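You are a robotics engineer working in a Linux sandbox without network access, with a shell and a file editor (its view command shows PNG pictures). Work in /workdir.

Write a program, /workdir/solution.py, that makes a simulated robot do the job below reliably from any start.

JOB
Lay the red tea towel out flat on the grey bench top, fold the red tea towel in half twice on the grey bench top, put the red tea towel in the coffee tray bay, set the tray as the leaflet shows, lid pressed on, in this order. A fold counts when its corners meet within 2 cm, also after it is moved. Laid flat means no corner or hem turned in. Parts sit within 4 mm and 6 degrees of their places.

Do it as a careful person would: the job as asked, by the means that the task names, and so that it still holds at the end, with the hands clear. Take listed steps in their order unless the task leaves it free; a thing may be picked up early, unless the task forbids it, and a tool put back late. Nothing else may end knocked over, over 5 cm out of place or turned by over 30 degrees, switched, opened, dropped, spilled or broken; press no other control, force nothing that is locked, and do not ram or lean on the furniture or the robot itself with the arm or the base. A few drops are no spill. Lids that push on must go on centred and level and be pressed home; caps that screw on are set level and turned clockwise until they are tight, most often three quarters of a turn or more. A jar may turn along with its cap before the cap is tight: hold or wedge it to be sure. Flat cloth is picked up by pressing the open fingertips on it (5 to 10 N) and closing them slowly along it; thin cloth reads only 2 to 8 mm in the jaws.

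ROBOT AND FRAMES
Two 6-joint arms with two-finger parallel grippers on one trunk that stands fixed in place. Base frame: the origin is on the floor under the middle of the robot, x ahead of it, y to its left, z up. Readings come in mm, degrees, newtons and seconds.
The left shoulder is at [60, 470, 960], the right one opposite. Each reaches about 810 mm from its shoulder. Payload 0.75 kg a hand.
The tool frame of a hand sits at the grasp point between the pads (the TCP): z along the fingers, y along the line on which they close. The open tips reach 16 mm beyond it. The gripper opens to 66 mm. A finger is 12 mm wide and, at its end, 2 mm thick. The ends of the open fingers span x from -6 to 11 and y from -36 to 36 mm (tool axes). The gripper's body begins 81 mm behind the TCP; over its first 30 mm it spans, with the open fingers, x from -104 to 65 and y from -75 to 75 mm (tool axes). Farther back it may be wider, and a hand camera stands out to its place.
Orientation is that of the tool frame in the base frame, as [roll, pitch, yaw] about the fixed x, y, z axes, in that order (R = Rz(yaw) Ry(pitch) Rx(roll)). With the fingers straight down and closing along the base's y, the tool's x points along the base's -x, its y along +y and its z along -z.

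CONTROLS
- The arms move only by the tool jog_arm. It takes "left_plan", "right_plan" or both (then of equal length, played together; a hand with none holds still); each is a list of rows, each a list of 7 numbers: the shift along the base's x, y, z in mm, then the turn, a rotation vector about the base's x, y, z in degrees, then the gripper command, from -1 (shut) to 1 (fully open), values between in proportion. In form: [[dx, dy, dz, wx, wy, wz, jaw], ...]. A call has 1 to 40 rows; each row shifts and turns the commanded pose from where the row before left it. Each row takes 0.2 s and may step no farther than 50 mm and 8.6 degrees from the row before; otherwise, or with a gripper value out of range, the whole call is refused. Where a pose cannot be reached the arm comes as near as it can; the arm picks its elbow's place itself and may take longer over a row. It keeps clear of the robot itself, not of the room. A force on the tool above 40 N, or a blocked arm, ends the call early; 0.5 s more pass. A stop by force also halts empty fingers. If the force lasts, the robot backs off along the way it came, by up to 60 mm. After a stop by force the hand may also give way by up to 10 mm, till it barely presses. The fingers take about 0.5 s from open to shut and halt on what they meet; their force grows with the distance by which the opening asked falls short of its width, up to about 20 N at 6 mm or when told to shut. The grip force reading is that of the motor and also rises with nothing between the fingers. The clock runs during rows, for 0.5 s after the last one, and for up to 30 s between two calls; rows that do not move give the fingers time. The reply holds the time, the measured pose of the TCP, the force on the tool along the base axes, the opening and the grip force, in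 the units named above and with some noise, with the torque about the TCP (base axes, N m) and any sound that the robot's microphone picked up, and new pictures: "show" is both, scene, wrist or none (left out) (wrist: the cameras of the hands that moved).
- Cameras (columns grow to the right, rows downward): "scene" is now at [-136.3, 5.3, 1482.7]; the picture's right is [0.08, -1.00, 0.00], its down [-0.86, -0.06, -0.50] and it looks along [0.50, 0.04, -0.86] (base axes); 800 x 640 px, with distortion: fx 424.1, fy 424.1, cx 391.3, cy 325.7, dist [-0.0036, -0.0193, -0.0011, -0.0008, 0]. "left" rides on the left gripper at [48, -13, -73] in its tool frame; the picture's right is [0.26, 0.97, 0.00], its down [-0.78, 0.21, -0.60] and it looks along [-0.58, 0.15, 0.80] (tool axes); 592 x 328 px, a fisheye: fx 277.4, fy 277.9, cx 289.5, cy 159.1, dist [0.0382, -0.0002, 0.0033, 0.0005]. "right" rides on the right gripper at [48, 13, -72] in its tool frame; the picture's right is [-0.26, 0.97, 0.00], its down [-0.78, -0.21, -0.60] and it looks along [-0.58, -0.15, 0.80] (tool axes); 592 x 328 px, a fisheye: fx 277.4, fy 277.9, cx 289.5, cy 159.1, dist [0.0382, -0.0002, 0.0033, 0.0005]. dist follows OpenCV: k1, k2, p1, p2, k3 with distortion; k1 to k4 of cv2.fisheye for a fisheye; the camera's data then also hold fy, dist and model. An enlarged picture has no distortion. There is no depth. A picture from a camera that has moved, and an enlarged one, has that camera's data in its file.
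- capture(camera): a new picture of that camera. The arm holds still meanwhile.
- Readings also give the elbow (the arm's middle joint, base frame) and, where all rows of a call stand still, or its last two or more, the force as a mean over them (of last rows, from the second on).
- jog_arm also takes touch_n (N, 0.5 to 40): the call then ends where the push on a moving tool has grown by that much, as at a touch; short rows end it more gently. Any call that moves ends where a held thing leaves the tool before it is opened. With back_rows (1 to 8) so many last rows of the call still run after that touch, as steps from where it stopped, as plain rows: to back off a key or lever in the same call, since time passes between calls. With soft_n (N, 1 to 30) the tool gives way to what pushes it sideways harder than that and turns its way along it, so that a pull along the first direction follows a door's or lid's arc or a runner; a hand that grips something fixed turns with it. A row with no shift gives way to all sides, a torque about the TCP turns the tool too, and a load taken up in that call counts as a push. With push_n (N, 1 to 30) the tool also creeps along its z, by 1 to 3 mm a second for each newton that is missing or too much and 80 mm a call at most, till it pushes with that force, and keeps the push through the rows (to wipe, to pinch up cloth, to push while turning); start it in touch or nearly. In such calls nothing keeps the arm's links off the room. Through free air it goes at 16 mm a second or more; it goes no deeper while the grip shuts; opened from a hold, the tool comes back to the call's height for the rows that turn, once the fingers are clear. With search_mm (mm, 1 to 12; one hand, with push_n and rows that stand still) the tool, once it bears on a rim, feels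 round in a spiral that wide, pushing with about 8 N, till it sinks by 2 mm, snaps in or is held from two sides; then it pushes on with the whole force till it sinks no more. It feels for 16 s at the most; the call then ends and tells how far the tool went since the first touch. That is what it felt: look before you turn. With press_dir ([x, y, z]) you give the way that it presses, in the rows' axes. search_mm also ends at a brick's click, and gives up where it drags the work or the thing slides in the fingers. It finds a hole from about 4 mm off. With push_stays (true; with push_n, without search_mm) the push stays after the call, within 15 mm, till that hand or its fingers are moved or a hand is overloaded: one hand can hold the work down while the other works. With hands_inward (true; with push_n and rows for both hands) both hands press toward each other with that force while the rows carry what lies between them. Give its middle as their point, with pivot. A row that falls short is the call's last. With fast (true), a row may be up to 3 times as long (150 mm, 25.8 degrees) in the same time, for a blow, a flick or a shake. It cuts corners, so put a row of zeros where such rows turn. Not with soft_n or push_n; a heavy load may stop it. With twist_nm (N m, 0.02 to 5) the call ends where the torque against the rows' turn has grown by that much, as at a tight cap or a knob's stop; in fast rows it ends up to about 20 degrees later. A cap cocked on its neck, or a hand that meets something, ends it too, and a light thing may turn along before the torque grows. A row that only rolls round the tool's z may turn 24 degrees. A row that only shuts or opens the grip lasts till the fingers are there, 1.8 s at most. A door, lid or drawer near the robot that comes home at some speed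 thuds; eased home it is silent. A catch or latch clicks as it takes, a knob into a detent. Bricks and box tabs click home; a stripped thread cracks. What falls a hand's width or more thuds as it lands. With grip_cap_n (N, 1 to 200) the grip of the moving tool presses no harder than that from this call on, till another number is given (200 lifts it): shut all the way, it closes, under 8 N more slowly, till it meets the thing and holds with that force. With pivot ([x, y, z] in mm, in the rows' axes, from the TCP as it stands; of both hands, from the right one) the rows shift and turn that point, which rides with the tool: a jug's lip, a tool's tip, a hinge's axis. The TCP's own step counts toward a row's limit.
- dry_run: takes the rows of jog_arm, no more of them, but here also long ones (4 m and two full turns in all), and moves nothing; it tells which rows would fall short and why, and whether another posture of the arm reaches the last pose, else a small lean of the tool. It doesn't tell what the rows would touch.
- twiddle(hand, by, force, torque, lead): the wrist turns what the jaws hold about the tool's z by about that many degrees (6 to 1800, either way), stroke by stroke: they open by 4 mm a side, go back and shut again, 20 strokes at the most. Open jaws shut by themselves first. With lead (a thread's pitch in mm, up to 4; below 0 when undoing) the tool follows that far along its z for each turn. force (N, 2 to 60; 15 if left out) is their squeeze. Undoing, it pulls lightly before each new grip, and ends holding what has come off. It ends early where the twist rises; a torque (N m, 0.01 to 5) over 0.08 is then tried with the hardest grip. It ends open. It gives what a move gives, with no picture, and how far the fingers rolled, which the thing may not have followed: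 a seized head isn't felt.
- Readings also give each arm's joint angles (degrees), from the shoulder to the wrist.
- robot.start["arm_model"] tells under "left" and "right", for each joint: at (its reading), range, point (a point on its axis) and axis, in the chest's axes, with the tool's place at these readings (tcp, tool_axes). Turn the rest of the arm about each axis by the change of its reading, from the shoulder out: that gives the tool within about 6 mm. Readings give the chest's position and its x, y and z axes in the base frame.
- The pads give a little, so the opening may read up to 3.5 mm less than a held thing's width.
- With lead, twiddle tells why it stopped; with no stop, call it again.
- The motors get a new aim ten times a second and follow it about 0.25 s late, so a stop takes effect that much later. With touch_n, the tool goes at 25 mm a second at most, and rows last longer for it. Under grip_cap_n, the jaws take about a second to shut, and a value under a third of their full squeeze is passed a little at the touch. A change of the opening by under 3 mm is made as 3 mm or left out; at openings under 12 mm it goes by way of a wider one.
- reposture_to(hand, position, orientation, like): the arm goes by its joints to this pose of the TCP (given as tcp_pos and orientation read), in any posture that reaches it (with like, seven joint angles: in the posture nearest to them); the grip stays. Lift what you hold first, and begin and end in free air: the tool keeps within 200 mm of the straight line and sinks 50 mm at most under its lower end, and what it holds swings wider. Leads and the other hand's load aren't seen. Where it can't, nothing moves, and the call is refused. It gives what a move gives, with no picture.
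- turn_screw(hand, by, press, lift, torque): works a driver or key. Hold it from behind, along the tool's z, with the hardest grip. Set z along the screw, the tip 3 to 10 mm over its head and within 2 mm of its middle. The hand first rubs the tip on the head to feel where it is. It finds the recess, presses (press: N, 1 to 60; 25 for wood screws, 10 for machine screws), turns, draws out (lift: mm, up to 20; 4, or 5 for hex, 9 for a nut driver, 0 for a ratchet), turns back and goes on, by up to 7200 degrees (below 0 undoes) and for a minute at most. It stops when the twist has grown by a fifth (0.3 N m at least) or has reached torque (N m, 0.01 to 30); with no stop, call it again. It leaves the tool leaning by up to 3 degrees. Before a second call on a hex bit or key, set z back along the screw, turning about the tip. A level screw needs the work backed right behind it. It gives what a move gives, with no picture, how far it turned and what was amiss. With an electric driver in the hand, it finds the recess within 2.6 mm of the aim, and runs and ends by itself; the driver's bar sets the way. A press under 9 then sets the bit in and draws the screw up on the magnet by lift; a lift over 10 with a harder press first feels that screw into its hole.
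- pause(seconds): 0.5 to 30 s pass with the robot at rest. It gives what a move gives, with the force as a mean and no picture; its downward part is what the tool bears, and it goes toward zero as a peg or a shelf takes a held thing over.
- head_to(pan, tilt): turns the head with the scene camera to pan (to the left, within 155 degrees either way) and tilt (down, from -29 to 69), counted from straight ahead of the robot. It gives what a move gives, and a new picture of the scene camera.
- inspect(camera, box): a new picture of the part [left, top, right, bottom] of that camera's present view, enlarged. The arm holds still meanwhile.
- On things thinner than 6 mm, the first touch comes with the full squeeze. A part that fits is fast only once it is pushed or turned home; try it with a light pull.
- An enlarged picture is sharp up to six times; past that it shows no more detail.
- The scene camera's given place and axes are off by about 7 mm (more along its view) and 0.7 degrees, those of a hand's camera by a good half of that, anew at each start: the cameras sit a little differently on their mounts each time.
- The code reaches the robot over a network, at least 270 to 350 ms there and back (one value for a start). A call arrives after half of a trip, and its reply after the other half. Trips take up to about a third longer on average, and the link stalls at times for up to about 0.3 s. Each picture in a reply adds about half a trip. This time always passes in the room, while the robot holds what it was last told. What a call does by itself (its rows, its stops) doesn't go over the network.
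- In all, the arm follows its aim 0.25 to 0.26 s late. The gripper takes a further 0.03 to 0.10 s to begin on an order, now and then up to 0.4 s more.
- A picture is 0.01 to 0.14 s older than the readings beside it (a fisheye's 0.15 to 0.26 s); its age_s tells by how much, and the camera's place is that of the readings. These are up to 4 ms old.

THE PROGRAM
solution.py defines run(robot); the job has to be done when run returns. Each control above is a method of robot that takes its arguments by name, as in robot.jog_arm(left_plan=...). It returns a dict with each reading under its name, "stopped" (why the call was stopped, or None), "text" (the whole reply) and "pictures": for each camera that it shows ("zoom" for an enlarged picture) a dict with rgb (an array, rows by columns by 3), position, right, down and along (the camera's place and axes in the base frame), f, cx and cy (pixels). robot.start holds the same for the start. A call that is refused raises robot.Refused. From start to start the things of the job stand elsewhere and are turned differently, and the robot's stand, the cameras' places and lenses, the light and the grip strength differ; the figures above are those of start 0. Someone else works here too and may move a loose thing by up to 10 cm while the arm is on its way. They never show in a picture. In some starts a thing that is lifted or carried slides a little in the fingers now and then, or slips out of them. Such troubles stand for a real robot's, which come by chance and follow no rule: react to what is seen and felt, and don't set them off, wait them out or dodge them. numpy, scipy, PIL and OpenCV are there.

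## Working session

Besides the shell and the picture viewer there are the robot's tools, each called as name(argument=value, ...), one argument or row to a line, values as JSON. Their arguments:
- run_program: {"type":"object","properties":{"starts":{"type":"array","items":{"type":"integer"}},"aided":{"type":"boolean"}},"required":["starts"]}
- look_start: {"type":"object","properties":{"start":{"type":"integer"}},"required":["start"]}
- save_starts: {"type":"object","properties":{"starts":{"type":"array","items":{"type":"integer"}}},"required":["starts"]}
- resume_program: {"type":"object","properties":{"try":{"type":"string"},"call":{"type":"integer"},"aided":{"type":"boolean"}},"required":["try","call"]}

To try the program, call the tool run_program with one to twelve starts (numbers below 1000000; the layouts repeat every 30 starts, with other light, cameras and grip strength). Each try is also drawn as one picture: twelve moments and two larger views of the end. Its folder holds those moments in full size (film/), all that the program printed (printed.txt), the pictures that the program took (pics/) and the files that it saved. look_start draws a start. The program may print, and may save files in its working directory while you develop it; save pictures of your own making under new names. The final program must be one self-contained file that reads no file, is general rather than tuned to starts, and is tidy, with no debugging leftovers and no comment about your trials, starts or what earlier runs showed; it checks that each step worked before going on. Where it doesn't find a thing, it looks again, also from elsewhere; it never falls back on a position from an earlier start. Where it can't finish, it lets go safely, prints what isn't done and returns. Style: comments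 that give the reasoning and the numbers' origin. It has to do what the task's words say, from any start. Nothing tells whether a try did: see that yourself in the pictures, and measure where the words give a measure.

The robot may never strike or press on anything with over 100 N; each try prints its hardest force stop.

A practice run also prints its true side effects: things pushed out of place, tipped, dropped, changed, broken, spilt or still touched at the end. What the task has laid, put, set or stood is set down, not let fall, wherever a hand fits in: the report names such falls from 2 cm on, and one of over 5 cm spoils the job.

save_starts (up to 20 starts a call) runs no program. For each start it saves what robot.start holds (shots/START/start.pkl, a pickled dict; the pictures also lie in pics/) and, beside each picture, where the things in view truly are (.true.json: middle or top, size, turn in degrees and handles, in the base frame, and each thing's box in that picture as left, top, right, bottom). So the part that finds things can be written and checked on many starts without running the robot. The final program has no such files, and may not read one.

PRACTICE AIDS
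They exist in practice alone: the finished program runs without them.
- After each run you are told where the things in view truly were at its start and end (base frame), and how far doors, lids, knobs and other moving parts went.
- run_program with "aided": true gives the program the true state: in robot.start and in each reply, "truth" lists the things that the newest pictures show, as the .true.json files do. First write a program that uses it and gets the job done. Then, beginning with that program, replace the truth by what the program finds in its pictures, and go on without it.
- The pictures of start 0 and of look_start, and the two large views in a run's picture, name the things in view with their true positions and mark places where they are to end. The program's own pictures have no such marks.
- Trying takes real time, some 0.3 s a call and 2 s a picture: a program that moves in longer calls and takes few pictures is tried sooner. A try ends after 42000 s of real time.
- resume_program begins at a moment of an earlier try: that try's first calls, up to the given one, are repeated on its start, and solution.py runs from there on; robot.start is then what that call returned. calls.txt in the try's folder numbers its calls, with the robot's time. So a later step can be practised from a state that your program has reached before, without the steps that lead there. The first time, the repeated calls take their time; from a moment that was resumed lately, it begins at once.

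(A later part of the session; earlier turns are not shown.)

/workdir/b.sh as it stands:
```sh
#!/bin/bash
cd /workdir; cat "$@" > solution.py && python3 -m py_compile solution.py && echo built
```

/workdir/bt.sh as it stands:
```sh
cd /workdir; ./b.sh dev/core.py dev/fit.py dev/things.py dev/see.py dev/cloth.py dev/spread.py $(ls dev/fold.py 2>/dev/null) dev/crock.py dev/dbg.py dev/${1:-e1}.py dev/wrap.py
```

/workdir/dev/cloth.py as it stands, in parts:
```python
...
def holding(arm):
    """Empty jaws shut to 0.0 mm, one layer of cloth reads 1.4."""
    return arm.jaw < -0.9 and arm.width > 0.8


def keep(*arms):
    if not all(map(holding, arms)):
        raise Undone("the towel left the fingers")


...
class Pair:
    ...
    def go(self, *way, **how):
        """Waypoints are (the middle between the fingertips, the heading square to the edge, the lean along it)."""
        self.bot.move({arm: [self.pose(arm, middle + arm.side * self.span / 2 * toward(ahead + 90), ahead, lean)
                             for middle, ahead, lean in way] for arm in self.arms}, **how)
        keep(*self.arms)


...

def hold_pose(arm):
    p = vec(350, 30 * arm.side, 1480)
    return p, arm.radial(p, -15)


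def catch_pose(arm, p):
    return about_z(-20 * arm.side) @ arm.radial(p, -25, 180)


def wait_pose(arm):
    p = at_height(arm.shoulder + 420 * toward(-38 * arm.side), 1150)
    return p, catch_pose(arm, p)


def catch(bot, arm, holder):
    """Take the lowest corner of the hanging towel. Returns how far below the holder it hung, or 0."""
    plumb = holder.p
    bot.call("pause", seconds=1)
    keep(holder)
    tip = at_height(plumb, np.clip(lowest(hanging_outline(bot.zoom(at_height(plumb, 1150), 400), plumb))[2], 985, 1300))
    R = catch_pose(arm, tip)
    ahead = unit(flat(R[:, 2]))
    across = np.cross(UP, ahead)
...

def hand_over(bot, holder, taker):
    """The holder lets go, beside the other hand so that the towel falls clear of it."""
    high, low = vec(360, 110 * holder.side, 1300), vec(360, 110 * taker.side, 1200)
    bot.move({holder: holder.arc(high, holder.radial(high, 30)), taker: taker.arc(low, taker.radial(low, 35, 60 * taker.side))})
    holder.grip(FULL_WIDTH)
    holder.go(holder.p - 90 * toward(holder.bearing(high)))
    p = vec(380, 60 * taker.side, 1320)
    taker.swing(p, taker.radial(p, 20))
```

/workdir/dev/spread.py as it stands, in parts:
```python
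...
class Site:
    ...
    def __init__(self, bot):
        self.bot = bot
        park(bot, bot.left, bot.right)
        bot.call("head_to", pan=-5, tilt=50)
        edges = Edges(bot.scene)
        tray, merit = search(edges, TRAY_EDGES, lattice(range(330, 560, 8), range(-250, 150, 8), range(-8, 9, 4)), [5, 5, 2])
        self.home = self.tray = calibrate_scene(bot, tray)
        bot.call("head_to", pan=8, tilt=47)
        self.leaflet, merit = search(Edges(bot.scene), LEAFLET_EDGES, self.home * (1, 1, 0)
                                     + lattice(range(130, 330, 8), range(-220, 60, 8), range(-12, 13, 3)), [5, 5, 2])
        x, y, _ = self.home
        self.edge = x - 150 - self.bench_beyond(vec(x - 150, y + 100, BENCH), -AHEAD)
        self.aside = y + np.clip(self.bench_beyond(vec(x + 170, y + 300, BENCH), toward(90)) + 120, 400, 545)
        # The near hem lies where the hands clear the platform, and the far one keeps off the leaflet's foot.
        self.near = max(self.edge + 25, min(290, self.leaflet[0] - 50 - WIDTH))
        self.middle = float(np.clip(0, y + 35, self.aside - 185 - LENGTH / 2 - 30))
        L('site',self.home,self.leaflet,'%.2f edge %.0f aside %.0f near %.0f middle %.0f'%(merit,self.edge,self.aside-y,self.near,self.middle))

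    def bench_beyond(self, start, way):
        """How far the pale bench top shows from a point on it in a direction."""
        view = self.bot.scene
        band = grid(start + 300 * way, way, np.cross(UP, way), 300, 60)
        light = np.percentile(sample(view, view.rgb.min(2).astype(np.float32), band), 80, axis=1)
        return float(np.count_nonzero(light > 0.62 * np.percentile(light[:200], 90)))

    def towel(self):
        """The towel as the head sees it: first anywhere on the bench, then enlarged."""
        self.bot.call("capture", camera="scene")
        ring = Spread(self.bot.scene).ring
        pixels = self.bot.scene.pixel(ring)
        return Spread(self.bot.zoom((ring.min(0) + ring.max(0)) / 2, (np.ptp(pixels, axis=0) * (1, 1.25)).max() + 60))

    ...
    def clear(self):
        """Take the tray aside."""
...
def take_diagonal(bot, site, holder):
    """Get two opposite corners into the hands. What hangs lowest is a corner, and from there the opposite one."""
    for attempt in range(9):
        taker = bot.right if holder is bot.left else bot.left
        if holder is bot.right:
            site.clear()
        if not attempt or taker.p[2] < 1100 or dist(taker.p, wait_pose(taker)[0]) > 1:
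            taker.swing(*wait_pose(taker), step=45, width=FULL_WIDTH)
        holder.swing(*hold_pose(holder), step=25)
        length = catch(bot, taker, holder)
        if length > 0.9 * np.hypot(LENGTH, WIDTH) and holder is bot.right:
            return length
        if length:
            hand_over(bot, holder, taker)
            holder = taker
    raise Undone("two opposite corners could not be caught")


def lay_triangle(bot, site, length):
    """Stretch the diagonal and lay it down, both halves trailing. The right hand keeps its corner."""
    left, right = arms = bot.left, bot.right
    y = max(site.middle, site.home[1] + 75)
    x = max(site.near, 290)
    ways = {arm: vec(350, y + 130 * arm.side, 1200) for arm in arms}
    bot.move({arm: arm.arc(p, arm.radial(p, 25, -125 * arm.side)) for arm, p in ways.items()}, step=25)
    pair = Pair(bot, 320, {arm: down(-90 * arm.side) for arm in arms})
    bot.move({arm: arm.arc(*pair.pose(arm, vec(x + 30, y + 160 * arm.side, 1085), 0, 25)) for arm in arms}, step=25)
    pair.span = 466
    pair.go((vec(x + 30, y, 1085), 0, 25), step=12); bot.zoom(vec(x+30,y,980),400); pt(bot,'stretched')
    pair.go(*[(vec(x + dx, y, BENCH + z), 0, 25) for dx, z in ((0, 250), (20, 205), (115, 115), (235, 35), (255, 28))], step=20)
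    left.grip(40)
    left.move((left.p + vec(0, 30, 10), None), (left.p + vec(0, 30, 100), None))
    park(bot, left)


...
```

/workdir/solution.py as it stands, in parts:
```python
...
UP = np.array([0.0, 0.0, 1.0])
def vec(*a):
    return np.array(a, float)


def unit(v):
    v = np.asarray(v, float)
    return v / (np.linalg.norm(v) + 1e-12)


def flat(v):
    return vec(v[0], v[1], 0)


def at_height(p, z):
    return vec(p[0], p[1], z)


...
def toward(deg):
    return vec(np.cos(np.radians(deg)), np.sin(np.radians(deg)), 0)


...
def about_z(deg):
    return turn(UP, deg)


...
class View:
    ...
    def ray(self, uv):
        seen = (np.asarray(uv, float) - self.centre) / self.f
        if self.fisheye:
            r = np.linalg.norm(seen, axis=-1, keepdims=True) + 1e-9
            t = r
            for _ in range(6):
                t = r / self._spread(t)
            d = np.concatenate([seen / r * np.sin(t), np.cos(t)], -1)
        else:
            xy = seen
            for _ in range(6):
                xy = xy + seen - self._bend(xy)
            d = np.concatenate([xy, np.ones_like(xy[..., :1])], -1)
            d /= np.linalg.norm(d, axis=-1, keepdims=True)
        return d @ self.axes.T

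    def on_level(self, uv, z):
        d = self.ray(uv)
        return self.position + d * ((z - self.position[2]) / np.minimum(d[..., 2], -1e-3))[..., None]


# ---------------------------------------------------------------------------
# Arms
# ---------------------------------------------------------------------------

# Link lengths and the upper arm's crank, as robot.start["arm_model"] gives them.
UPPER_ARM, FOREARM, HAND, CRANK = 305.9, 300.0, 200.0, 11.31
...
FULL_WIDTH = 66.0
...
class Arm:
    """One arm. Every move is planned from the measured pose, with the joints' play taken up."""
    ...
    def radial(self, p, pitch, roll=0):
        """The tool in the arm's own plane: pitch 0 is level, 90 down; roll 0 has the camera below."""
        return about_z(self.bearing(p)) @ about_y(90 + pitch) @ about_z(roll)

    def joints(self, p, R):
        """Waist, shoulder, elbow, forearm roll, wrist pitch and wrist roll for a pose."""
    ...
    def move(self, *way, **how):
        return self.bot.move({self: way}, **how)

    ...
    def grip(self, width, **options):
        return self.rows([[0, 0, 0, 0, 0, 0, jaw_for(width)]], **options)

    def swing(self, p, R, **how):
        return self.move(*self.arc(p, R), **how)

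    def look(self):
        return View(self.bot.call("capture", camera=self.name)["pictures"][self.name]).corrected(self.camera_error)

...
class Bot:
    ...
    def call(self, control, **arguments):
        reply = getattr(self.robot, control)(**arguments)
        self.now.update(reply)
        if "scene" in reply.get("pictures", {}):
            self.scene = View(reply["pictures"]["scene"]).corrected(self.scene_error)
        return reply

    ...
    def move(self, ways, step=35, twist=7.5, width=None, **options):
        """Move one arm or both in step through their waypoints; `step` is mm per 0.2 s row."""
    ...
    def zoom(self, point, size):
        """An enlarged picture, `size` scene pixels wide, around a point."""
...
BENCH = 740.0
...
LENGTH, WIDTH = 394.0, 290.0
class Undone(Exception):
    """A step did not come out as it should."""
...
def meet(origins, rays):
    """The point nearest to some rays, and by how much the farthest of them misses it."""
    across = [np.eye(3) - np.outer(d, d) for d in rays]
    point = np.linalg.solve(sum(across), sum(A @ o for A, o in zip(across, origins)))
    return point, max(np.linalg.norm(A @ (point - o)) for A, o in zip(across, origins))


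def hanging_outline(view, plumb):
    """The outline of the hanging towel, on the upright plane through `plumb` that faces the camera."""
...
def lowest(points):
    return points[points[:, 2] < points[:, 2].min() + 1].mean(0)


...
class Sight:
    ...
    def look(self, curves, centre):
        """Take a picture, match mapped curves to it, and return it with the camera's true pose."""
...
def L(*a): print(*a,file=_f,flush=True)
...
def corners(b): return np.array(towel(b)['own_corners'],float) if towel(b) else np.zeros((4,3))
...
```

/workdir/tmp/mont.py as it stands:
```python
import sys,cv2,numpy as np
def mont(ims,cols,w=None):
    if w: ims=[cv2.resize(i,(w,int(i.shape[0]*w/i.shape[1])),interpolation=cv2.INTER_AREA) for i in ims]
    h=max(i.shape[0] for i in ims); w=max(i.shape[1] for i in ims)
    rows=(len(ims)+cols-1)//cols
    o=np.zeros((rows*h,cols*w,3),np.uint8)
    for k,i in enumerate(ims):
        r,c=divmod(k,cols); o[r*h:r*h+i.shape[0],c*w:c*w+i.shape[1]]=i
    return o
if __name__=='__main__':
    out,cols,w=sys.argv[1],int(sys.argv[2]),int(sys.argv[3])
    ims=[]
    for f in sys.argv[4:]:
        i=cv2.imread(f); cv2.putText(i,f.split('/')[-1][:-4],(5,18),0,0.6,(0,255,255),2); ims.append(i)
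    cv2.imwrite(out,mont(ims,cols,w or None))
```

View /workdir/tmp/m.png

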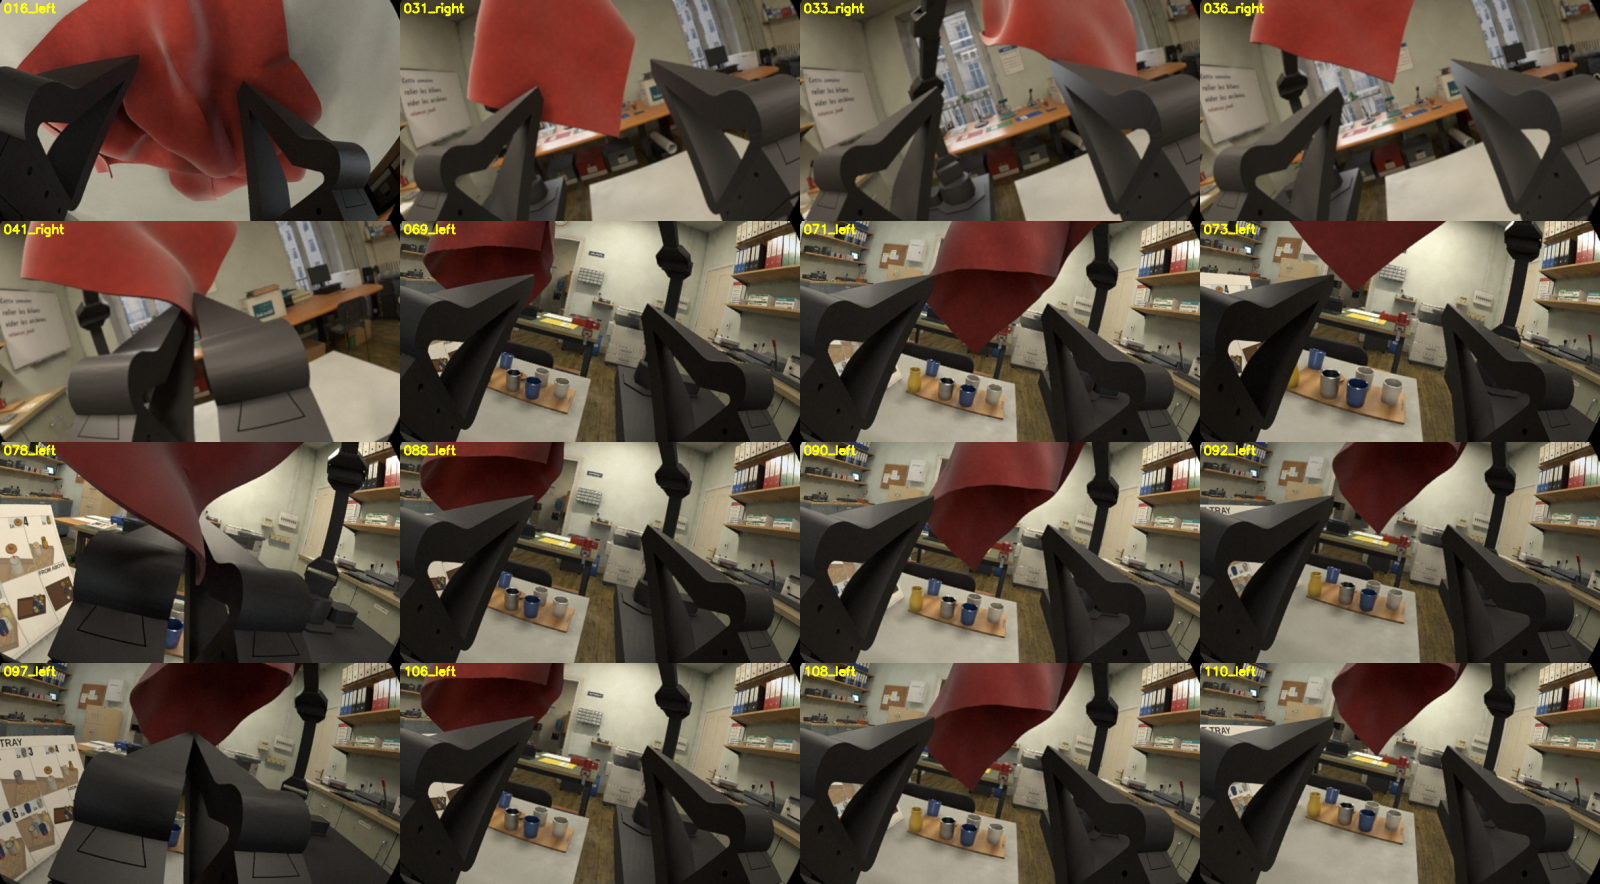

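```bash
cd /workdir && python3 - <<'EOF'
s=open('dev/cloth.py').read()
i=s.index('def catch(bot'); j=s.index('def hand_over')
s=s[:i]+'''def neck(view, near):
    """The middle of the hanging towel 20 mm above its lowest point, on the upright plane through `near`."""
    points = hanging_outline(view, near)
    low, across = lowest(points), np.cross(UP, unit(flat(near - view.position)))
    band = (points[(np.abs(points[:, 2] - low[2] - 20) < 3) & (np.hypot(*(points - low)[:, :2].T) < 60)] - low) @ across
    return low + 20 * UP + across * (band.min(initial=20) + band.max(initial=-20)) / 2


def catch(bot, arm, holder, deeper):
    """Take the lowest corner of the hanging towel. Returns how far below the holder it hung, or 0."""
    plumb = holder.p
    bot.call("pause", seconds=1)
    keep(holder)
    spot = at_height(plumb, np.clip(neck(bot.zoom(at_height(plumb, 1150), 400), plumb)[2], 1005, 1300)); z0=spot[2]
    R = catch_pose(arm, spot)
    ahead = unit(flat(R[:, 2]))
    across = np.cross(UP, ahead)
    # The hand's true place is centimetres off up here, so it goes by its own camera: four looks from
    # side to side, of which only those count that show the corner between the fingers.
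    origins, rays = [], []
    for k in range(9):
        arm.go(spot - 110 * ahead + (0, 25, -42, 42)[len(rays)] * across - 30 * UP, R, width=FULL_WIDTH)
        view = arm.look()
        seen = neck(view, spot)
        if abs((view.position + 95 * unit(seen - view.position) - arm.p) @ R[:, 1]) < 27 and abs(seen[2] - spot[2]) < 45:
            origins.append(view.position)
            rays.append(unit(seen - view.position))
            seen, miss = meet(origins, rays) if len(rays) > 1 else (seen, 0)
        spot = np.clip(seen, at_height(plumb - 130, 990), at_height(plumb + 130, 1350))
        if len(rays) == 4:
            break
    arm.go(spot - 50 * ahead - 42 * UP, R)
    grasp = neck(arm.look(), spot) + deeper * ahead
    arm.move((grasp - 45 * UP - 30 * ahead, R), (grasp - 45 * UP, R), (grasp - 15 * UP, R), step=20)
    arm.go(grasp, R, step=8)
    arm.grip(0); arm.look(); C=corners(bot); L(_n[0],'  catch',arm.name[0],'z0 %.0f'%z0,spot,'k %d miss %.1f len %.0f w %.1f'%(k,miss,plumb[2]-spot[2],arm.width),'true d',np.sort(np.linalg.norm(C-holder.p,axis=1)).round(),np.linalg.norm(C-arm.p,axis=1).min().round())
    if holding(arm):
        return plumb[2] - spot[2]
    arm.grip(FULL_WIDTH)
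    arm.go(spot - 110 * ahead - 50 * UP, R)
    return 0


'''+s[j:]
open('dev/cloth.py','w').write(s)
s=open('dev/spread.py').read()
i=s.index('    for attempt in range(9):\n        taker'); j=s.index('def lay_triangle')
s=s[:i]+'''    for _ in range(6):
        taker = bot.right if holder is bot.left else bot.left
        if holder is bot.right:
            site.clear()
        taker.swing(*wait_pose(taker), step=45, width=FULL_WIDTH)
        for deeper, twist in ((-4, 0), (6, 25), (-14, -20), (0, 10)):
            p, R = hold_pose(holder)
            holder.swing(p, about_z(twist * holder.side) @ R, step=25)
            length = catch(bot, taker, holder, deeper)
            if length:
                break
        else:
            break
        if length > 0.83 * np.hypot(LENGTH, WIDTH) and holder is bot.right:
            return length
        hand_over(bot, holder, taker)
        holder = taker
    raise Undone("two opposite corners could not be caught")


'''+s[j:]
s=s.replace('''self.bench_beyond(vec(x + 170, y + 300, BENCH), toward(90)) + 120, 400, 545)''','''self.bench_beyond(vec(x + 170, y + 300, BENCH), toward(90)) + 120, 400, 545)''')
open('dev/spread.py','w').write(s)
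EOF
./bt.sh; python3 - <<'EOF'
import numpy as np
src=open('/workdir/solution.py').read().split('import pickle')[0]
exec(src)
np.set_printoptions(precision=0,suppress=True)
class B: now={'left_gripper_width':0,'right_gripper_width':0}
l=Arm(B,'left')
for t in (0,25,-20,10):
    p,R=hold_pose(l); print(t,l.joints(p,about_z(t)@R))
for z in (970,1100,1300):
  for dx,dy in ((0,0),(100,-100),(-100,100)):
    p=vec(350+dx,-30+dy,z); R=catch_pose(l,vec(350,-30,z)); print(z,l.joints(p,R),l.joints(p-110*unit(flat(R[:,2])),R))
EOF
```

```text
built
0 [-57.   6.  48.   0.  21.  -0.]
25 [-70.  14.  36.  64.  41. -46.]
-20 [-46.  11.  41. -58.  36.  44.]
10 [-62.   7.  46.  37.  26. -30.]
970 [ -51.   43.  104. -154.   86.  -15.] [ -42.   36.  126. -145.  100.  -12.]
970 [ -50.   64.   57. -149.   63.  -29.] [ -43.   49.   90. -146.   81.  -24.]
970 [ -54.   33.  136. -156.  105.   -5.] [ -39.   32.  154. -137.  119.    4.]
1100 [ -51.   25.  105. -152.   70.  -23.] [ -42.   12.  126. -146.   81.  -24.]
1100 [ -50.   50.   58. -145.   52.  -37.] [ -43.   32.   91. -144.   68.  -33.]
1100 [ -54.    6.  137. -157.   80.  -15.] [ -39.   -9.  155. -144.   88.  -21.]
1300 [ -51.   11.   85. -139.   41.  -46.] [ -42.   -7.  106. -134.   51.  -52.]
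1300 [-50.  54.  12. -98.  27. -95.] [ -43.   21.   70. -128.   44.  -60.]
1300 [ -54.  -16.  115. -145.   42.  -39.] [ -39.  -34.  129. -129.   50.  -59.]
```

run_program(
  starts=[1,0,7],
  aided=true,
)

```text
start 1: the program ran to its end; ended at 172 s after 90 calls; force stops 0; side effects: ct towel is still touched; picture: runs/085_start1/film.png
truly, at the start (base frame, mm): red tea towel middle [506.0, 326.0, 760.0], its own corners [[509.0, 397.0, 745.0], [605.0, 336.0, 757.0], [520.0, 271.0, 787.0], [401.0, 370.0, 741.0]], 27% lying open; grey bench top top [675.0, 10.0, 740.0], turned -90.0 degrees; coffee tray bay top [495.0, -17.0, 745.0], turned -90.0 degrees; espresso cup middle [366.0, -399.0, 777.0], turned -55.0 degrees; espresso cup middle [449.0, -348.0, 777.0], turned -90.0 degrees; espresso cup middle [624.0, -481.0, 774.0], turned -118.0 degrees; espresso cup middle [449.0, -432.0, 777.0], turned -90.0 degrees; sugar pot middle [522.0, -352.0, 779.0], turned 76.0 degrees; milk flask middle [631.0, -339.0, 786.0], turned -46.0 degrees; sugar pot lid middle [533.0, -432.0, 762.0], turned -90.0 degrees; coffee tray middle [495.0, -100.0, 755.0], turned -90.0 degrees; crockery board middle [485.0, -390.0, 744.0], turned -90.0 degrees
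truly, at the end (base frame, mm): red tea towel middle [523.0, -73.0, 748.0], its own corners [[445.0, 40.0, 741.0], [541.0, -261.0, 792.0], [337.0, -101.0, 741.0], [577.0, 104.0, 741.0]], 50% lying open; grey bench top top [675.0, 10.0, 740.0], turned -90.0 degrees; coffee tray bay top [492.0, 528.0, 745.0], turned -92.0 degrees; espresso cup middle [366.0, -399.0, 777.0], turned -55.0 degrees; espresso cup middle [449.0, -348.0, 777.0], turned -90.0 degrees; espresso cup middle [624.0, -481.0, 774.0], turned -118.0 degrees; espresso cup middle [449.0, -432.0, 777.0], turned -90.0 degrees; sugar pot middle [522.0, -352.0, 779.0], turned 76.0 degrees; milk flask middle [631.0, -339.0, 786.0], turned -46.0 degrees; sugar pot lid middle [533.0, -432.0, 762.0], turned -90.0 degrees; crockery board middle [485.0, -390.0, 744.0], turned -90.0 degrees; leaflet middle [805.0, -180.0, 873.0], turned -90.0 degrees; coffee tray middle [489.0, 444.0, 755.0], turned -92.0 degrees
truly, parts that move: brown carton back bottom flap turns from 90 (shut) to 0 (open) degrees: 0 at the start, 0 to 0 on the way, 0 at the end; brown carton left bottom flap turns from 90 (shut) to 0 (open) degrees: 0 at the start, 0 to 0 on the way, 0 at the end; brown carton front bottom flap turns from 90 (shut) to 0 (open) degrees: 0 at the start, 0 to 0 on the way, 0 at the end

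start 0: the program ran to its end; ended at 158 s after 77 calls; force stops 0; side effects: ct towel is still touched; picture: runs/085_start0/film.png
truly, at the start (base frame, mm): red tea towel middle [454.0, 464.0, 760.0], its own corners [[468.0, 531.0, 741.0], [540.0, 422.0, 748.0], [477.0, 410.0, 784.0], [369.0, 550.0, 741.0]], 27% lying open; grey bench top top [625.0, 160.0, 740.0], turned -90.0 degrees; coffee tray bay top [445.0, 133.0, 745.0], turned -90.0 degrees; espresso cup middle [314.0, -205.0, 777.0], turned -88.0 degrees; espresso cup middle [398.0, -202.0, 777.0], turned -88.0 degrees; espresso cup middle [584.0, -310.0, 777.0], turned 0.0 degrees; espresso cup middle [396.0, -332.0, 775.0], turned -52.0 degrees; sugar pot middle [482.0, -199.0, 779.0], turned -88.0 degrees; milk flask middle [617.0, -209.0, 782.0], turned -23.0 degrees; sugar pot lid middle [485.0, -283.0, 762.0], turned -88.0 degrees; coffee tray middle [445.0, 50.0, 755.0], turned -90.0 degrees
truly, at the end (base frame, mm): red tea towel middle [358.0, -27.0, 1226.0], its own corners [[342.0, -62.0, 1118.0], [336.0, -55.0, 1470.0], [346.0, -97.0, 1182.0], [323.0, 10.0, 999.0]], 14% lying open; grey bench top top [625.0, 160.0, 740.0], turned -90.0 degrees; coffee tray bay top [440.0, 669.0, 745.0], turned -97.0 degrees; espresso cup middle [314.0, -205.0, 777.0], turned -88.0 degrees; espresso cup middle [398.0, -202.0, 777.0], turned -88.0 degrees; espresso cup middle [584.0, -310.0, 777.0], turned 0.0 degrees; espresso cup middle [396.0, -332.0, 775.0], turned -52.0 degrees; sugar pot middle [482.0, -199.0, 779.0], turned -88.0 degrees; milk flask middle [617.0, -209.0, 782.0], turned -23.0 degrees; sugar pot lid middle [485.0, -283.0, 762.0], turned -88.0 degrees

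start 7: the program ran to its end; ended at 57 s after 23 calls; force stops 0; side effects: ct towel is still touched; picture: runs/085_start7/film.png
truly, at the start (base frame, mm): red tea towel middle [429.0, 237.0, 763.0], its own corners [[457.0, 295.0, 756.0], [516.0, 193.0, 782.0], [414.0, 199.0, 805.0], [359.0, 314.0, 742.0]], 23% lying open; grey bench top top [575.0, -40.0, 740.0], turned -90.0 degrees; coffee tray bay top [395.0, -67.0, 745.0], turned -90.0 degrees; espresso cup middle [289.0, -430.0, 777.0], turned 126.0 degrees; espresso cup middle [364.0, -399.0, 777.0], turned -88.0 degrees; espresso cup middle [298.0, -531.0, 774.0], turned -76.0 degrees; espresso cup middle [387.0, -483.0, 777.0], turned -109.0 degrees; sugar pot middle [448.0, -396.0, 779.0], turned -88.0 degrees; milk flask middle [529.0, -394.0, 786.0], turned -88.0 degrees; sugar pot lid middle [487.0, -486.0, 762.0], turned 32.0 degrees; coffee tray middle [395.0, -150.0, 755.0], turned -90.0 degrees; crockery board middle [401.0, -440.0, 744.0], turned -88.0 degrees; leaflet middle [708.0, -238.0, 873.0], turned -91.0 degrees
truly, at the end (base frame, mm): red tea towel middle [373.0, 17.0, 1467.0], its own corners [[392.0, 35.0, 1371.0], [379.0, -39.0, 1480.0], [347.0, 43.0, 1504.0], [414.0, 0.0, 1340.0]], 10% lying open; grey bench top top [575.0, -40.0, 740.0], turned -90.0 degrees; coffee tray bay top [395.0, -67.0, 745.0], turned -90.0 degrees; espresso cup middle [289.0, -430.0, 777.0], turned 126.0 degrees; espresso cup middle [364.0, -399.0, 777.0], turned -88.0 degrees; espresso cup middle [298.0, -531.0, 774.0], turned -76.0 degrees; espresso cup middle [387.0, -483.0, 777.0], turned -109.0 degrees; sugar pot middle [448.0, -396.0, 779.0], turned -88.0 degrees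; milk flask middle [529.0, -394.0, 786.0], turned -88.0 degrees; sugar pot lid middle [487.0, -486.0, 762.0], turned 32.0 degrees; coffee tray middle [395.0, -150.0, 755.0], turned -90.0 degrees; leaflet middle [708.0, -238.0, 873.0], turned -91.0 degrees
```

```bash
cd /workdir && cat > tl.sh <<'EOF'
#!/bin/bash
# tl.sh run [grep]: towel logs
for d in /workdir/runs/$1_*; do echo "#### ${d##*/}"; grep -v "torque grew\|^scene\|\^\^\|File \"solution.py\", line [0-9]*, in run\|try: _run" $d/log.txt | grep -E "${2:-.}" | sed -E 's/ +/ /g' | cut -c1-${W:-170}; done
EOF
chmod +x tl.sh; ./tl.sh 085
```

```text
#### 085_start0
site [440.4 52.2 0.4] [659.7 -27.5 -0. ] 0.50 edge 218 aside 545 near 290 middle 87
 l shift [0. 0.] level -1.0 z 742
 l fine [0. 0.] off [-1. 0.1 -0.6]
18 pinched [0.0] [(0.0, 2.1)]
 l shift [0. 0.] level -1.8 z 742
 l fine [0. 0.] off [-0.8 -0.7 -0.9]
33 pinched [2.6] [(2.4, 7.8)]
35 picked 70.0
59 catch r z0 1191 [ 382.6 -61.4 1184. ] k 6 miss 7.6 len 290 w 1.3 true d [127. 230. 248. 325.] 32.0
70 tray w 7.5 [440.4 587.7 0. ]
 tray seen [423.6 584.3 -6.3] 0.72
Traceback (most recent call last):
 File "solution.py", line 1065, in take_diagonal
 length = catch(bot, taker, holder, deeper)
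 File "solution.py", line 918, in catch
 keep(holder)
 File "solution.py", line 792, in keep
 raise Undone("the towel left the fingers")
<run_path>.Undone: the towel left the fingers
#### 085_start1
site [ 489.3 -104.4 -0.5] [ 711.3 -187. -1.8] 0.46 edge 268 aside 545 near 293 middle 0
 l shift [0. 0.] level 1.0 z 742
 l fine [0. 0.] off [ 2.4 -0.7 2. ]
20 pinched [3.0] [(2.6, 6.6)]
22 picked 46.3
42 catch r z0 1220 [ 371.4 -26. 1193. ] k 4 miss 8.7 len 287 w 1.9 true d [ 86. 168. 261. 309.] 22.0
54 tray w 5.9 [489.3 433.7 0. ]
 tray seen [489.5 427.8 -2.6] 0.65
80 catch l z0 1111 [ 418. -56.4 1046.8] k 5 miss 2.7 len 430 w 1.9 true d [ 22. 286. 329. 454.] 19.0
80 diagonal 145.9
84 stretched t=157 324,73,177 306,-252,368 299,-79,170 315,256,359 top 379 open 0.27
Traceback (most recent call last):
 File "solution.py", line 1101, in take_long_hem
 raise Undone("the towel does not lie as a triangle")
<run_path>.Undone: the towel does not lie as a triangle
#### 085_start7
site [ 397.1 -154.1 0.3] [ 623.9 -242.9 -1.1] 0.46 edge 222 aside 545 near 284 middle -21
 l shift [0. 0.] level 3.5 z 744
 l fine [0. 0.] off [-0.9 1.2 0.1]
17 pinched [9.2] [(7.6, 19.7)]
19 picked 44.8
Traceback (most recent call last):
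 File "solution.py", line 1065, in take_diagonal
 length = catch(bot, taker, holder, deeper)
 File "solution.py", line 919, in catch
 spot = at_height(plumb, np.clip(neck(bot.zoom(at_height(plumb, 1150), 400), plumb)[2], 1005, 1300)); z0=spot[2]
 File "solution.py", line 908, in neck
 points = hanging_outline(view, near)
 File "solution.py", line 694, in hanging_outline
 raise Undone("the hanging towel is not in sight")
<run_path>.Undone: the hanging towel is not in sight
```

```bash
cd /workdir && python3 tmp/mont.py tmp/m.png 3 520 $(ls runs/085_start7/pics/*zoom.png | tail -1) runs/085_start7/film/$(ls runs/085_start7/film | tail -1) $(ls runs/085_start0/pics/*right.png | tail -1) $(ls runs/085_start1/pics/*zoom.png | tail -2) $(ls runs/085_start1/pics/*left.png | tail -1); ls runs/085_start7/film; tail -3 runs/085_start0/calls.txt
```

```text
00_0s.png
01_6s.png
02_10s.png
03_11s.png
04_18s.png
05_27s.png
06_27s.png
07_35s.png
08_41s.png
09_50s.png
10_56s.png
11_57s.png
75 153.9 s jog_arm
76 156.4 s jog_arm
77 158.2 s pause
```

View /workdir/tmp/m.png

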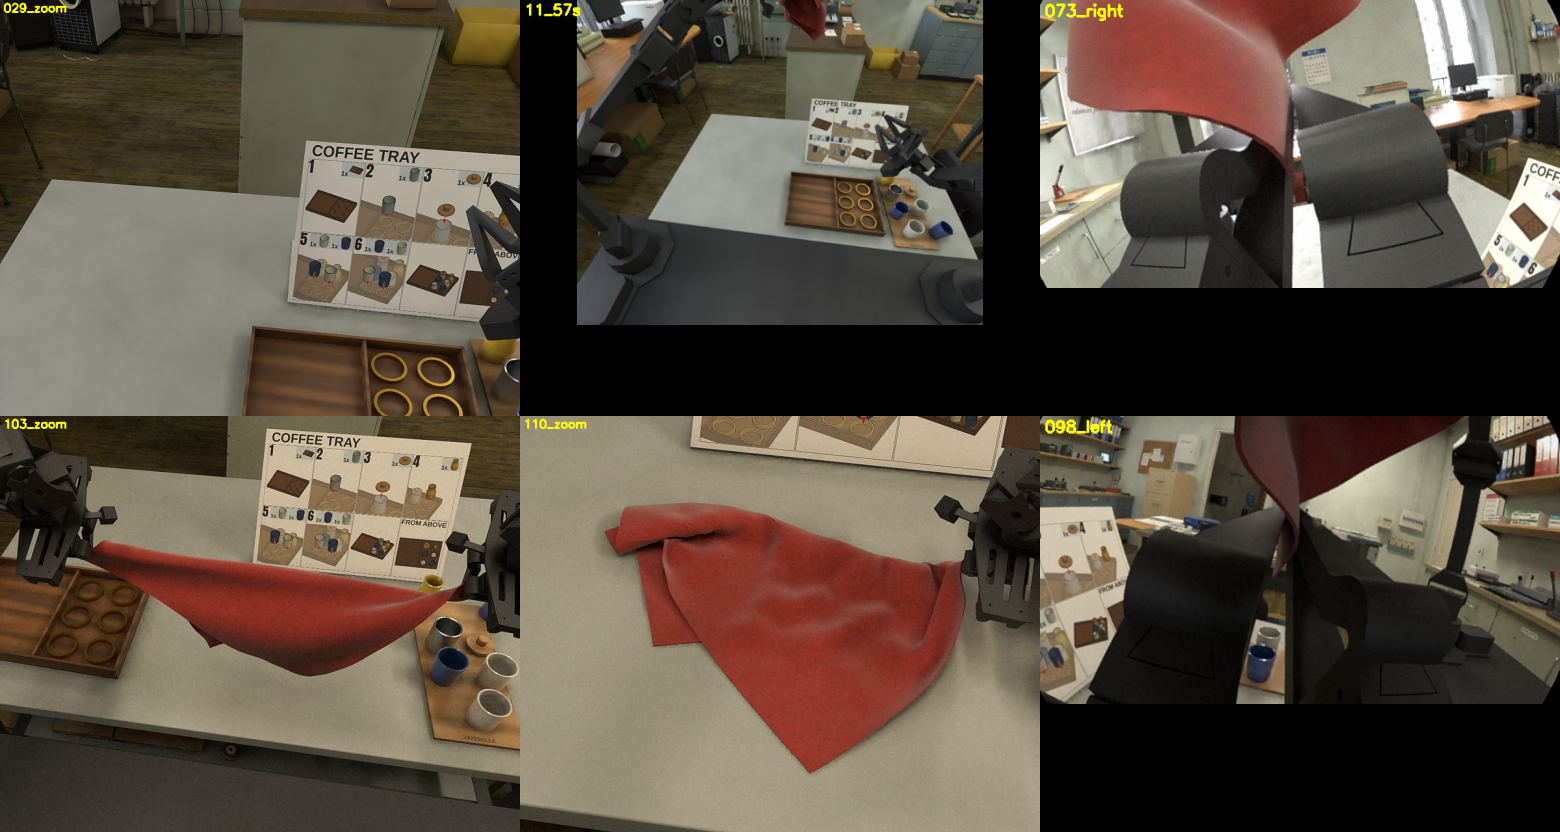

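```bash
cd /workdir && python3 - <<'EOF'
s=open('dev/cloth.py').read()
s=s.replace('''    """Empty jaws shut to 0.0 mm, one layer of cloth reads 1.4."""
    return arm.jaw < -0.9 and arm.width > 0.8''','''    """Empty jaws shut to 0.0 mm, and one layer of cloth reads about 1."""
    return arm.jaw < -0.9 and arm.width > 0.3''')
s=s.replace('''    if not all(map(holding, arms)):
''','''    if not all(map(holding, arms)):
        L('   widths',[a.width for a in arms])
''')
s=s.replace('''def hold_pose(arm):
    p = vec(350, 30 * arm.side, 1480)
    return p, arm.radial(p, -15)
''','''def hang(bot, holder, twist):
    """Hold the towel up so that its lowest corner is at a handy height, and return about where that is."""
    def hold(z):
        p = vec(350, 30 * holder.side, z)
        holder.swing(p, about_z(twist * holder.side) @ holder.radial(p, (1400 - z) * 0.18), step=25)
        bot.call("pause", seconds=1)
        keep(holder)
    hold(1400)
    below = holder.p[2] - neck(bot.zoom(at_height(holder.p, 1120), 440), holder.p)[2]
    hold(np.clip(1150 + below, 1340, 1480))
    return at_height(holder.p, max(holder.p[2] - below, 1020))
''')
s=s.replace('''def catch(bot, arm, holder, deeper):
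    """Take the lowest corner of the hanging towel. Returns how far below the holder it hung, or 0."""
    plumb = holder.p
    bot.call("pause", seconds=1)
    keep(holder)
    spot = at_height(plumb, np.clip(neck(bot.zoom(at_height(plumb, 1150), 400), plumb)[2], 1005, 1300)); z0=spot[2]
''','''def catch(bot, arm, holder, twist, deeper):
    """Take the lowest corner of the hanging towel. Returns how far below the holder it hung, or 0."""
    spot = hang(bot, holder, twist)
    plumb = holder.p; z0=spot[2]
''')
s=s.replace("at_height(plumb - 130, 990), at_height(plumb + 130, 1350))","at_height(plumb - 130, 990), plumb + (130, 130, -90))")
open('dev/cloth.py','w').write(s)
s=open('dev/spread.py').read()
s=s.replace('''        for deeper, twist in ((-4, 0), (6, 25), (-14, -20), (0, 10)):
            p, R = hold_pose(holder)
            holder.swing(p, about_z(twist * holder.side) @ R, step=25)
            length = catch(bot, taker, holder, deeper)
''','''        for twist, deeper in ((0, -4), (22, 6), (-20, -14), (10, 0)):
            length = catch(bot, taker, holder, twist, deeper)
''')
s=s.replace('''    pair.span = 466
''','''    pair.span = 455
''')
s=s.replace('''    pair.go(*[(vec(x + dx, y, BENCH + z), 0, 25) for dx, z in ((0, 250), (20, 205), (115, 115), (235, 35), (255, 28))], step=20)
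''','''    pair.go(*[(vec(x + dx, y, BENCH + z), 0, 25) for dx, z in ((-20, 250), (20, 200), (115, 115), (235, 35))], step=20)
    pair.span = 420     # let go under tension, the cloth would spring back in a heap
    pair.go((vec(x + 255, y, BENCH + 28), 0, 25), step=10)
''')
open('dev/spread.py','w').write(s)
EOF
./bt.sh; python3 - <<'EOF'
import numpy as np
src=open('/workdir/solution.py').read().split('import pickle')[0]
exec(src)
np.set_printoptions(precision=0,suppress=True)
class B: now={'left_gripper_width':0,'right_gripper_width':0}
l=Arm(B,'left')
for z in (1340,1400,1480):
  p=vec(350,30,z); print(z,[l.joints(p,about_z(t)@l.radial(p,(1400-z)*.18)) for t in (0,22,-20)])
EOF
```

```text
built
1340 [array([-57.,  -1.,  68.,   0.,  34.,  -0.]), array([-69.,   4.,  63.,  48.,  48., -43.]), array([-46.,   3.,  64., -45.,  46.,  41.])]
1400 [array([-57.,   0.,  62.,   0.,  28.,  -0.]), array([-69.,   5.,  55.,  54.,  44., -45.]), array([-45.,   5.,  56., -51.,  42.,  43.])]
1480 [array([-57.,   6.,  47.,   0.,  22.,  -0.]), array([-68.,  12.,  38.,  59.,  39., -43.]), array([-46.,  11.,  40., -57.,  36.,  42.])]
```

run_program(
  starts=[1,0,7,4],
  aided=true,
)

```text
start 1: the program ran to its end; ended at 270 s after 131 calls; force stops 0; side effects: none; picture: runs/086_start1/film.png
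truly, at the start (base frame, mm): red tea towel middle [506.0, 326.0, 760.0], its own corners [[509.0, 397.0, 745.0], [605.0, 336.0, 757.0], [520.0, 271.0, 787.0], [401.0, 370.0, 741.0]], 27% lying open; grey bench top top [675.0, 10.0, 740.0], turned -90.0 degrees; coffee tray bay top [495.0, -17.0, 745.0], turned -90.0 degrees; espresso cup middle [366.0, -399.0, 777.0], turned -55.0 degrees; espresso cup middle [449.0, -348.0, 777.0], turned -90.0 degrees; espresso cup middle [624.0, -481.0, 774.0], turned -118.0 degrees; espresso cup middle [449.0, -432.0, 777.0], turned -90.0 degrees; sugar pot middle [522.0, -352.0, 779.0], turned 76.0 degrees; milk flask middle [631.0, -339.0, 786.0], turned -46.0 degrees; sugar pot lid middle [533.0, -432.0, 762.0], turned -90.0 degrees; coffee tray middle [495.0, -100.0, 755.0], turned -90.0 degrees; crockery board middle [485.0, -390.0, 744.0], turned -90.0 degrees
truly, at the end (base frame, mm): red tea towel middle [497.0, 15.0, 749.0], its own corners [[564.0, 158.0, 772.0], [556.0, -210.0, 752.0], [508.0, 65.0, 745.0], [300.0, 133.0, 741.0]], 44% lying open; grey bench top top [675.0, 10.0, 740.0], turned -90.0 degrees; coffee tray bay top [492.0, 523.0, 745.0], turned -92.0 degrees; espresso cup middle [366.0, -399.0, 777.0], turned -55.0 degrees; espresso cup middle [449.0, -348.0, 777.0], turned -90.0 degrees; espresso cup middle [624.0, -481.0, 774.0], turned -118.0 degrees; espresso cup middle [449.0, -432.0, 777.0], turned -90.0 degrees; sugar pot middle [522.0, -352.0, 779.0], turned 76.0 degrees; milk flask middle [631.0, -339.0, 786.0], turned -46.0 degrees; sugar pot lid middle [533.0, -432.0, 762.0], turned -90.0 degrees; coffee tray middle [488.0, 439.0, 755.0], turned -92.0 degrees
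truly, parts that move: brown carton back bottom flap turns from 90 (shut) to 0 (open) degrees: 0 at the start, 0 to 0 on the way, 0 at the end; brown carton left bottom flap turns from 90 (shut) to 0 (open) degrees: 0 at the start, 0 to 0 on the way, 0 at the end; brown carton front bottom flap turns from 90 (shut) to 0 (open) degrees: 0 at the start, 0 to 0 on the way, 0 at the end

start 0: the program ran to its end; ended at 250 s after 140 calls; force stops 0; side effects: ct towel is still touched; picture: runs/086_start0/film.png
truly, at the start (base frame, mm): red tea towel middle [454.0, 464.0, 760.0], its own corners [[468.0, 531.0, 741.0], [540.0, 422.0, 748.0], [477.0, 410.0, 784.0], [369.0, 550.0, 741.0]], 27% lying open; grey bench top top [625.0, 160.0, 740.0], turned -90.0 degrees; coffee tray bay top [445.0, 133.0, 745.0], turned -90.0 degrees; espresso cup middle [314.0, -205.0, 777.0], turned -88.0 degrees; espresso cup middle [398.0, -202.0, 777.0], turned -88.0 degrees; espresso cup middle [584.0, -310.0, 777.0], turned 0.0 degrees; espresso cup middle [396.0, -332.0, 775.0], turned -52.0 degrees; sugar pot middle [482.0, -199.0, 779.0], turned -88.0 degrees; milk flask middle [617.0, -209.0, 782.0], turned -23.0 degrees; sugar pot lid middle [485.0, -283.0, 762.0], turned -88.0 degrees; coffee tray middle [445.0, 50.0, 755.0], turned -90.0 degrees
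truly, at the end (base frame, mm): red tea towel middle [503.0, 121.0, 746.0], its own corners [[402.0, 196.0, 741.0], [536.0, -97.0, 803.0], [320.0, 64.0, 741.0], [566.0, 358.0, 741.0]], 56% lying open; grey bench top top [625.0, 160.0, 740.0], turned -90.0 degrees; coffee tray bay top [437.0, 676.0, 745.0], turned -97.0 degrees; espresso cup middle [314.0, -205.0, 777.0], turned -88.0 degrees; espresso cup middle [398.0, -202.0, 777.0], turned -88.0 degrees; espresso cup middle [584.0, -310.0, 777.0], turned 0.0 degrees; espresso cup middle [396.0, -332.0, 775.0], turned -52.0 degrees; sugar pot middle [482.0, -199.0, 779.0], turned -88.0 degrees; milk flask middle [617.0, -209.0, 782.0], turned -23.0 degrees; sugar pot lid middle [485.0, -283.0, 762.0], turned -88.0 degrees; crockery board middle [436.0, -243.0, 744.0], turned -88.0 degrees; leaflet middle [755.0, -30.0, 873.0], turned -90.0 degrees; coffee tray middle [427.0, 593.0, 755.0], turned -97.0 degrees

start 7: the program ran to its end; ended at 278 s after 142 calls; force stops 0; side effects: ct towel is still touched; picture: runs/086_start7/film.png
truly, at the start (base frame, mm): red tea towel middle [429.0, 237.0, 763.0], its own corners [[457.0, 295.0, 756.0], [516.0, 193.0, 782.0], [414.0, 199.0, 805.0], [359.0, 314.0, 742.0]], 23% lying open; grey bench top top [575.0, -40.0, 740.0], turned -90.0 degrees; coffee tray bay top [395.0, -67.0, 745.0], turned -90.0 degrees; espresso cup middle [289.0, -430.0, 777.0], turned 126.0 degrees; espresso cup middle [364.0, -399.0, 777.0], turned -88.0 degrees; espresso cup middle [298.0, -531.0, 774.0], turned -76.0 degrees; espresso cup middle [387.0, -483.0, 777.0], turned -109.0 degrees; sugar pot middle [448.0, -396.0, 779.0], turned -88.0 degrees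; milk flask middle [529.0, -394.0, 786.0], turned -88.0 degrees; sugar pot lid middle [487.0, -486.0, 762.0], turned 32.0 degrees; coffee tray middle [395.0, -150.0, 755.0], turned -90.0 degrees; crockery board middle [401.0, -440.0, 744.0], turned -88.0 degrees; leaflet middle [708.0, -238.0, 873.0], turned -91.0 degrees
truly, at the end (base frame, mm): red tea towel middle [515.0, -27.0, 749.0], its own corners [[330.0, -99.0, 745.0], [558.0, 214.0, 756.0], [524.0, 82.0, 744.0], [544.0, -264.0, 774.0]], 59% lying open; grey bench top top [575.0, -40.0, 740.0], turned -90.0 degrees; coffee tray bay top [401.0, 470.0, 745.0], turned -84.0 degrees; espresso cup middle [289.0, -430.0, 777.0], turned 126.0 degrees; espresso cup middle [364.0, -399.0, 777.0], turned -88.0 degrees; espresso cup middle [298.0, -531.0, 774.0], turned -76.0 degrees; espresso cup middle [387.0, -483.0, 777.0], turned -109.0 degrees; sugar pot middle [448.0, -396.0, 779.0], turned -88.0 degrees; milk flask middle [529.0, -394.0, 786.0], turned -88.0 degrees; sugar pot lid middle [487.0, -486.0, 762.0], turned 32.0 degrees; leaflet middle [708.0, -238.0, 873.0], turned -91.0 degrees; crockery board middle [401.0, -440.0, 744.0], turned -88.0 degrees; coffee tray middle [409.0, 387.0, 755.0], turned -84.0 degrees

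start 4: the program ran to its end; ended at 178 s after 90 calls; force stops 0; side effects: ct towel is still touched; picture: runs/086_start4/film.png
truly, at the start (base frame, mm): red tea towel middle [457.0, 397.0, 759.0], its own corners [[452.0, 465.0, 741.0], [556.0, 372.0, 765.0], [495.0, 297.0, 768.0], [366.0, 450.0, 743.0]], 29% lying open; grey bench top top [625.0, 110.0, 740.0], turned -90.0 degrees; coffee tray bay top [445.0, 83.0, 745.0], turned -90.0 degrees; espresso cup middle [327.0, -249.0, 777.0], turned -89.0 degrees; espresso cup middle [411.0, -247.0, 777.0], turned -89.0 degrees; espresso cup middle [383.0, -381.0, 774.0], turned 131.0 degrees; espresso cup middle [594.0, -331.0, 777.0], turned 117.0 degrees; sugar pot middle [495.0, -246.0, 779.0], turned -89.0 degrees; milk flask middle [600.0, -241.0, 786.0], turned -24.0 degrees; sugar pot lid middle [496.0, -330.0, 762.0], turned -89.0 degrees; coffee tray middle [445.0, 0.0, 755.0], turned -90.0 degrees; crockery board middle [447.0, -289.0, 744.0], turned -89.0 degrees
truly, at the end (base frame, mm): red tea towel middle [555.0, 65.0, 752.0], its own corners [[478.0, 167.0, 741.0], [566.0, -165.0, 759.0], [484.0, -40.0, 742.0], [558.0, 300.0, 742.0]], 32% lying open; grey bench top top [625.0, 110.0, 740.0], turned -90.0 degrees; coffee tray bay top [450.0, 634.0, 745.0], turned -93.0 degrees; espresso cup middle [327.0, -249.0, 777.0], turned -89.0 degrees; espresso cup middle [411.0, -247.0, 777.0], turned -89.0 degrees; espresso cup middle [383.0, -381.0, 774.0], turned 131.0 degrees; espresso cup middle [594.0, -331.0, 777.0], turned 117.0 degrees; sugar pot middle [495.0, -246.0, 779.0], turned -89.0 degrees; milk flask middle [600.0, -241.0, 786.0], turned -24.0 degrees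; sugar pot lid middle [496.0, -330.0, 762.0], turned -89.0 degrees; crockery board middle [447.0, -289.0, 744.0], turned -89.0 degrees; leaflet middle [764.0, -97.0, 873.0], turned -89.0 degrees; coffee tray middle [446.0, 551.0, 755.0], turned -93.0 degrees
```

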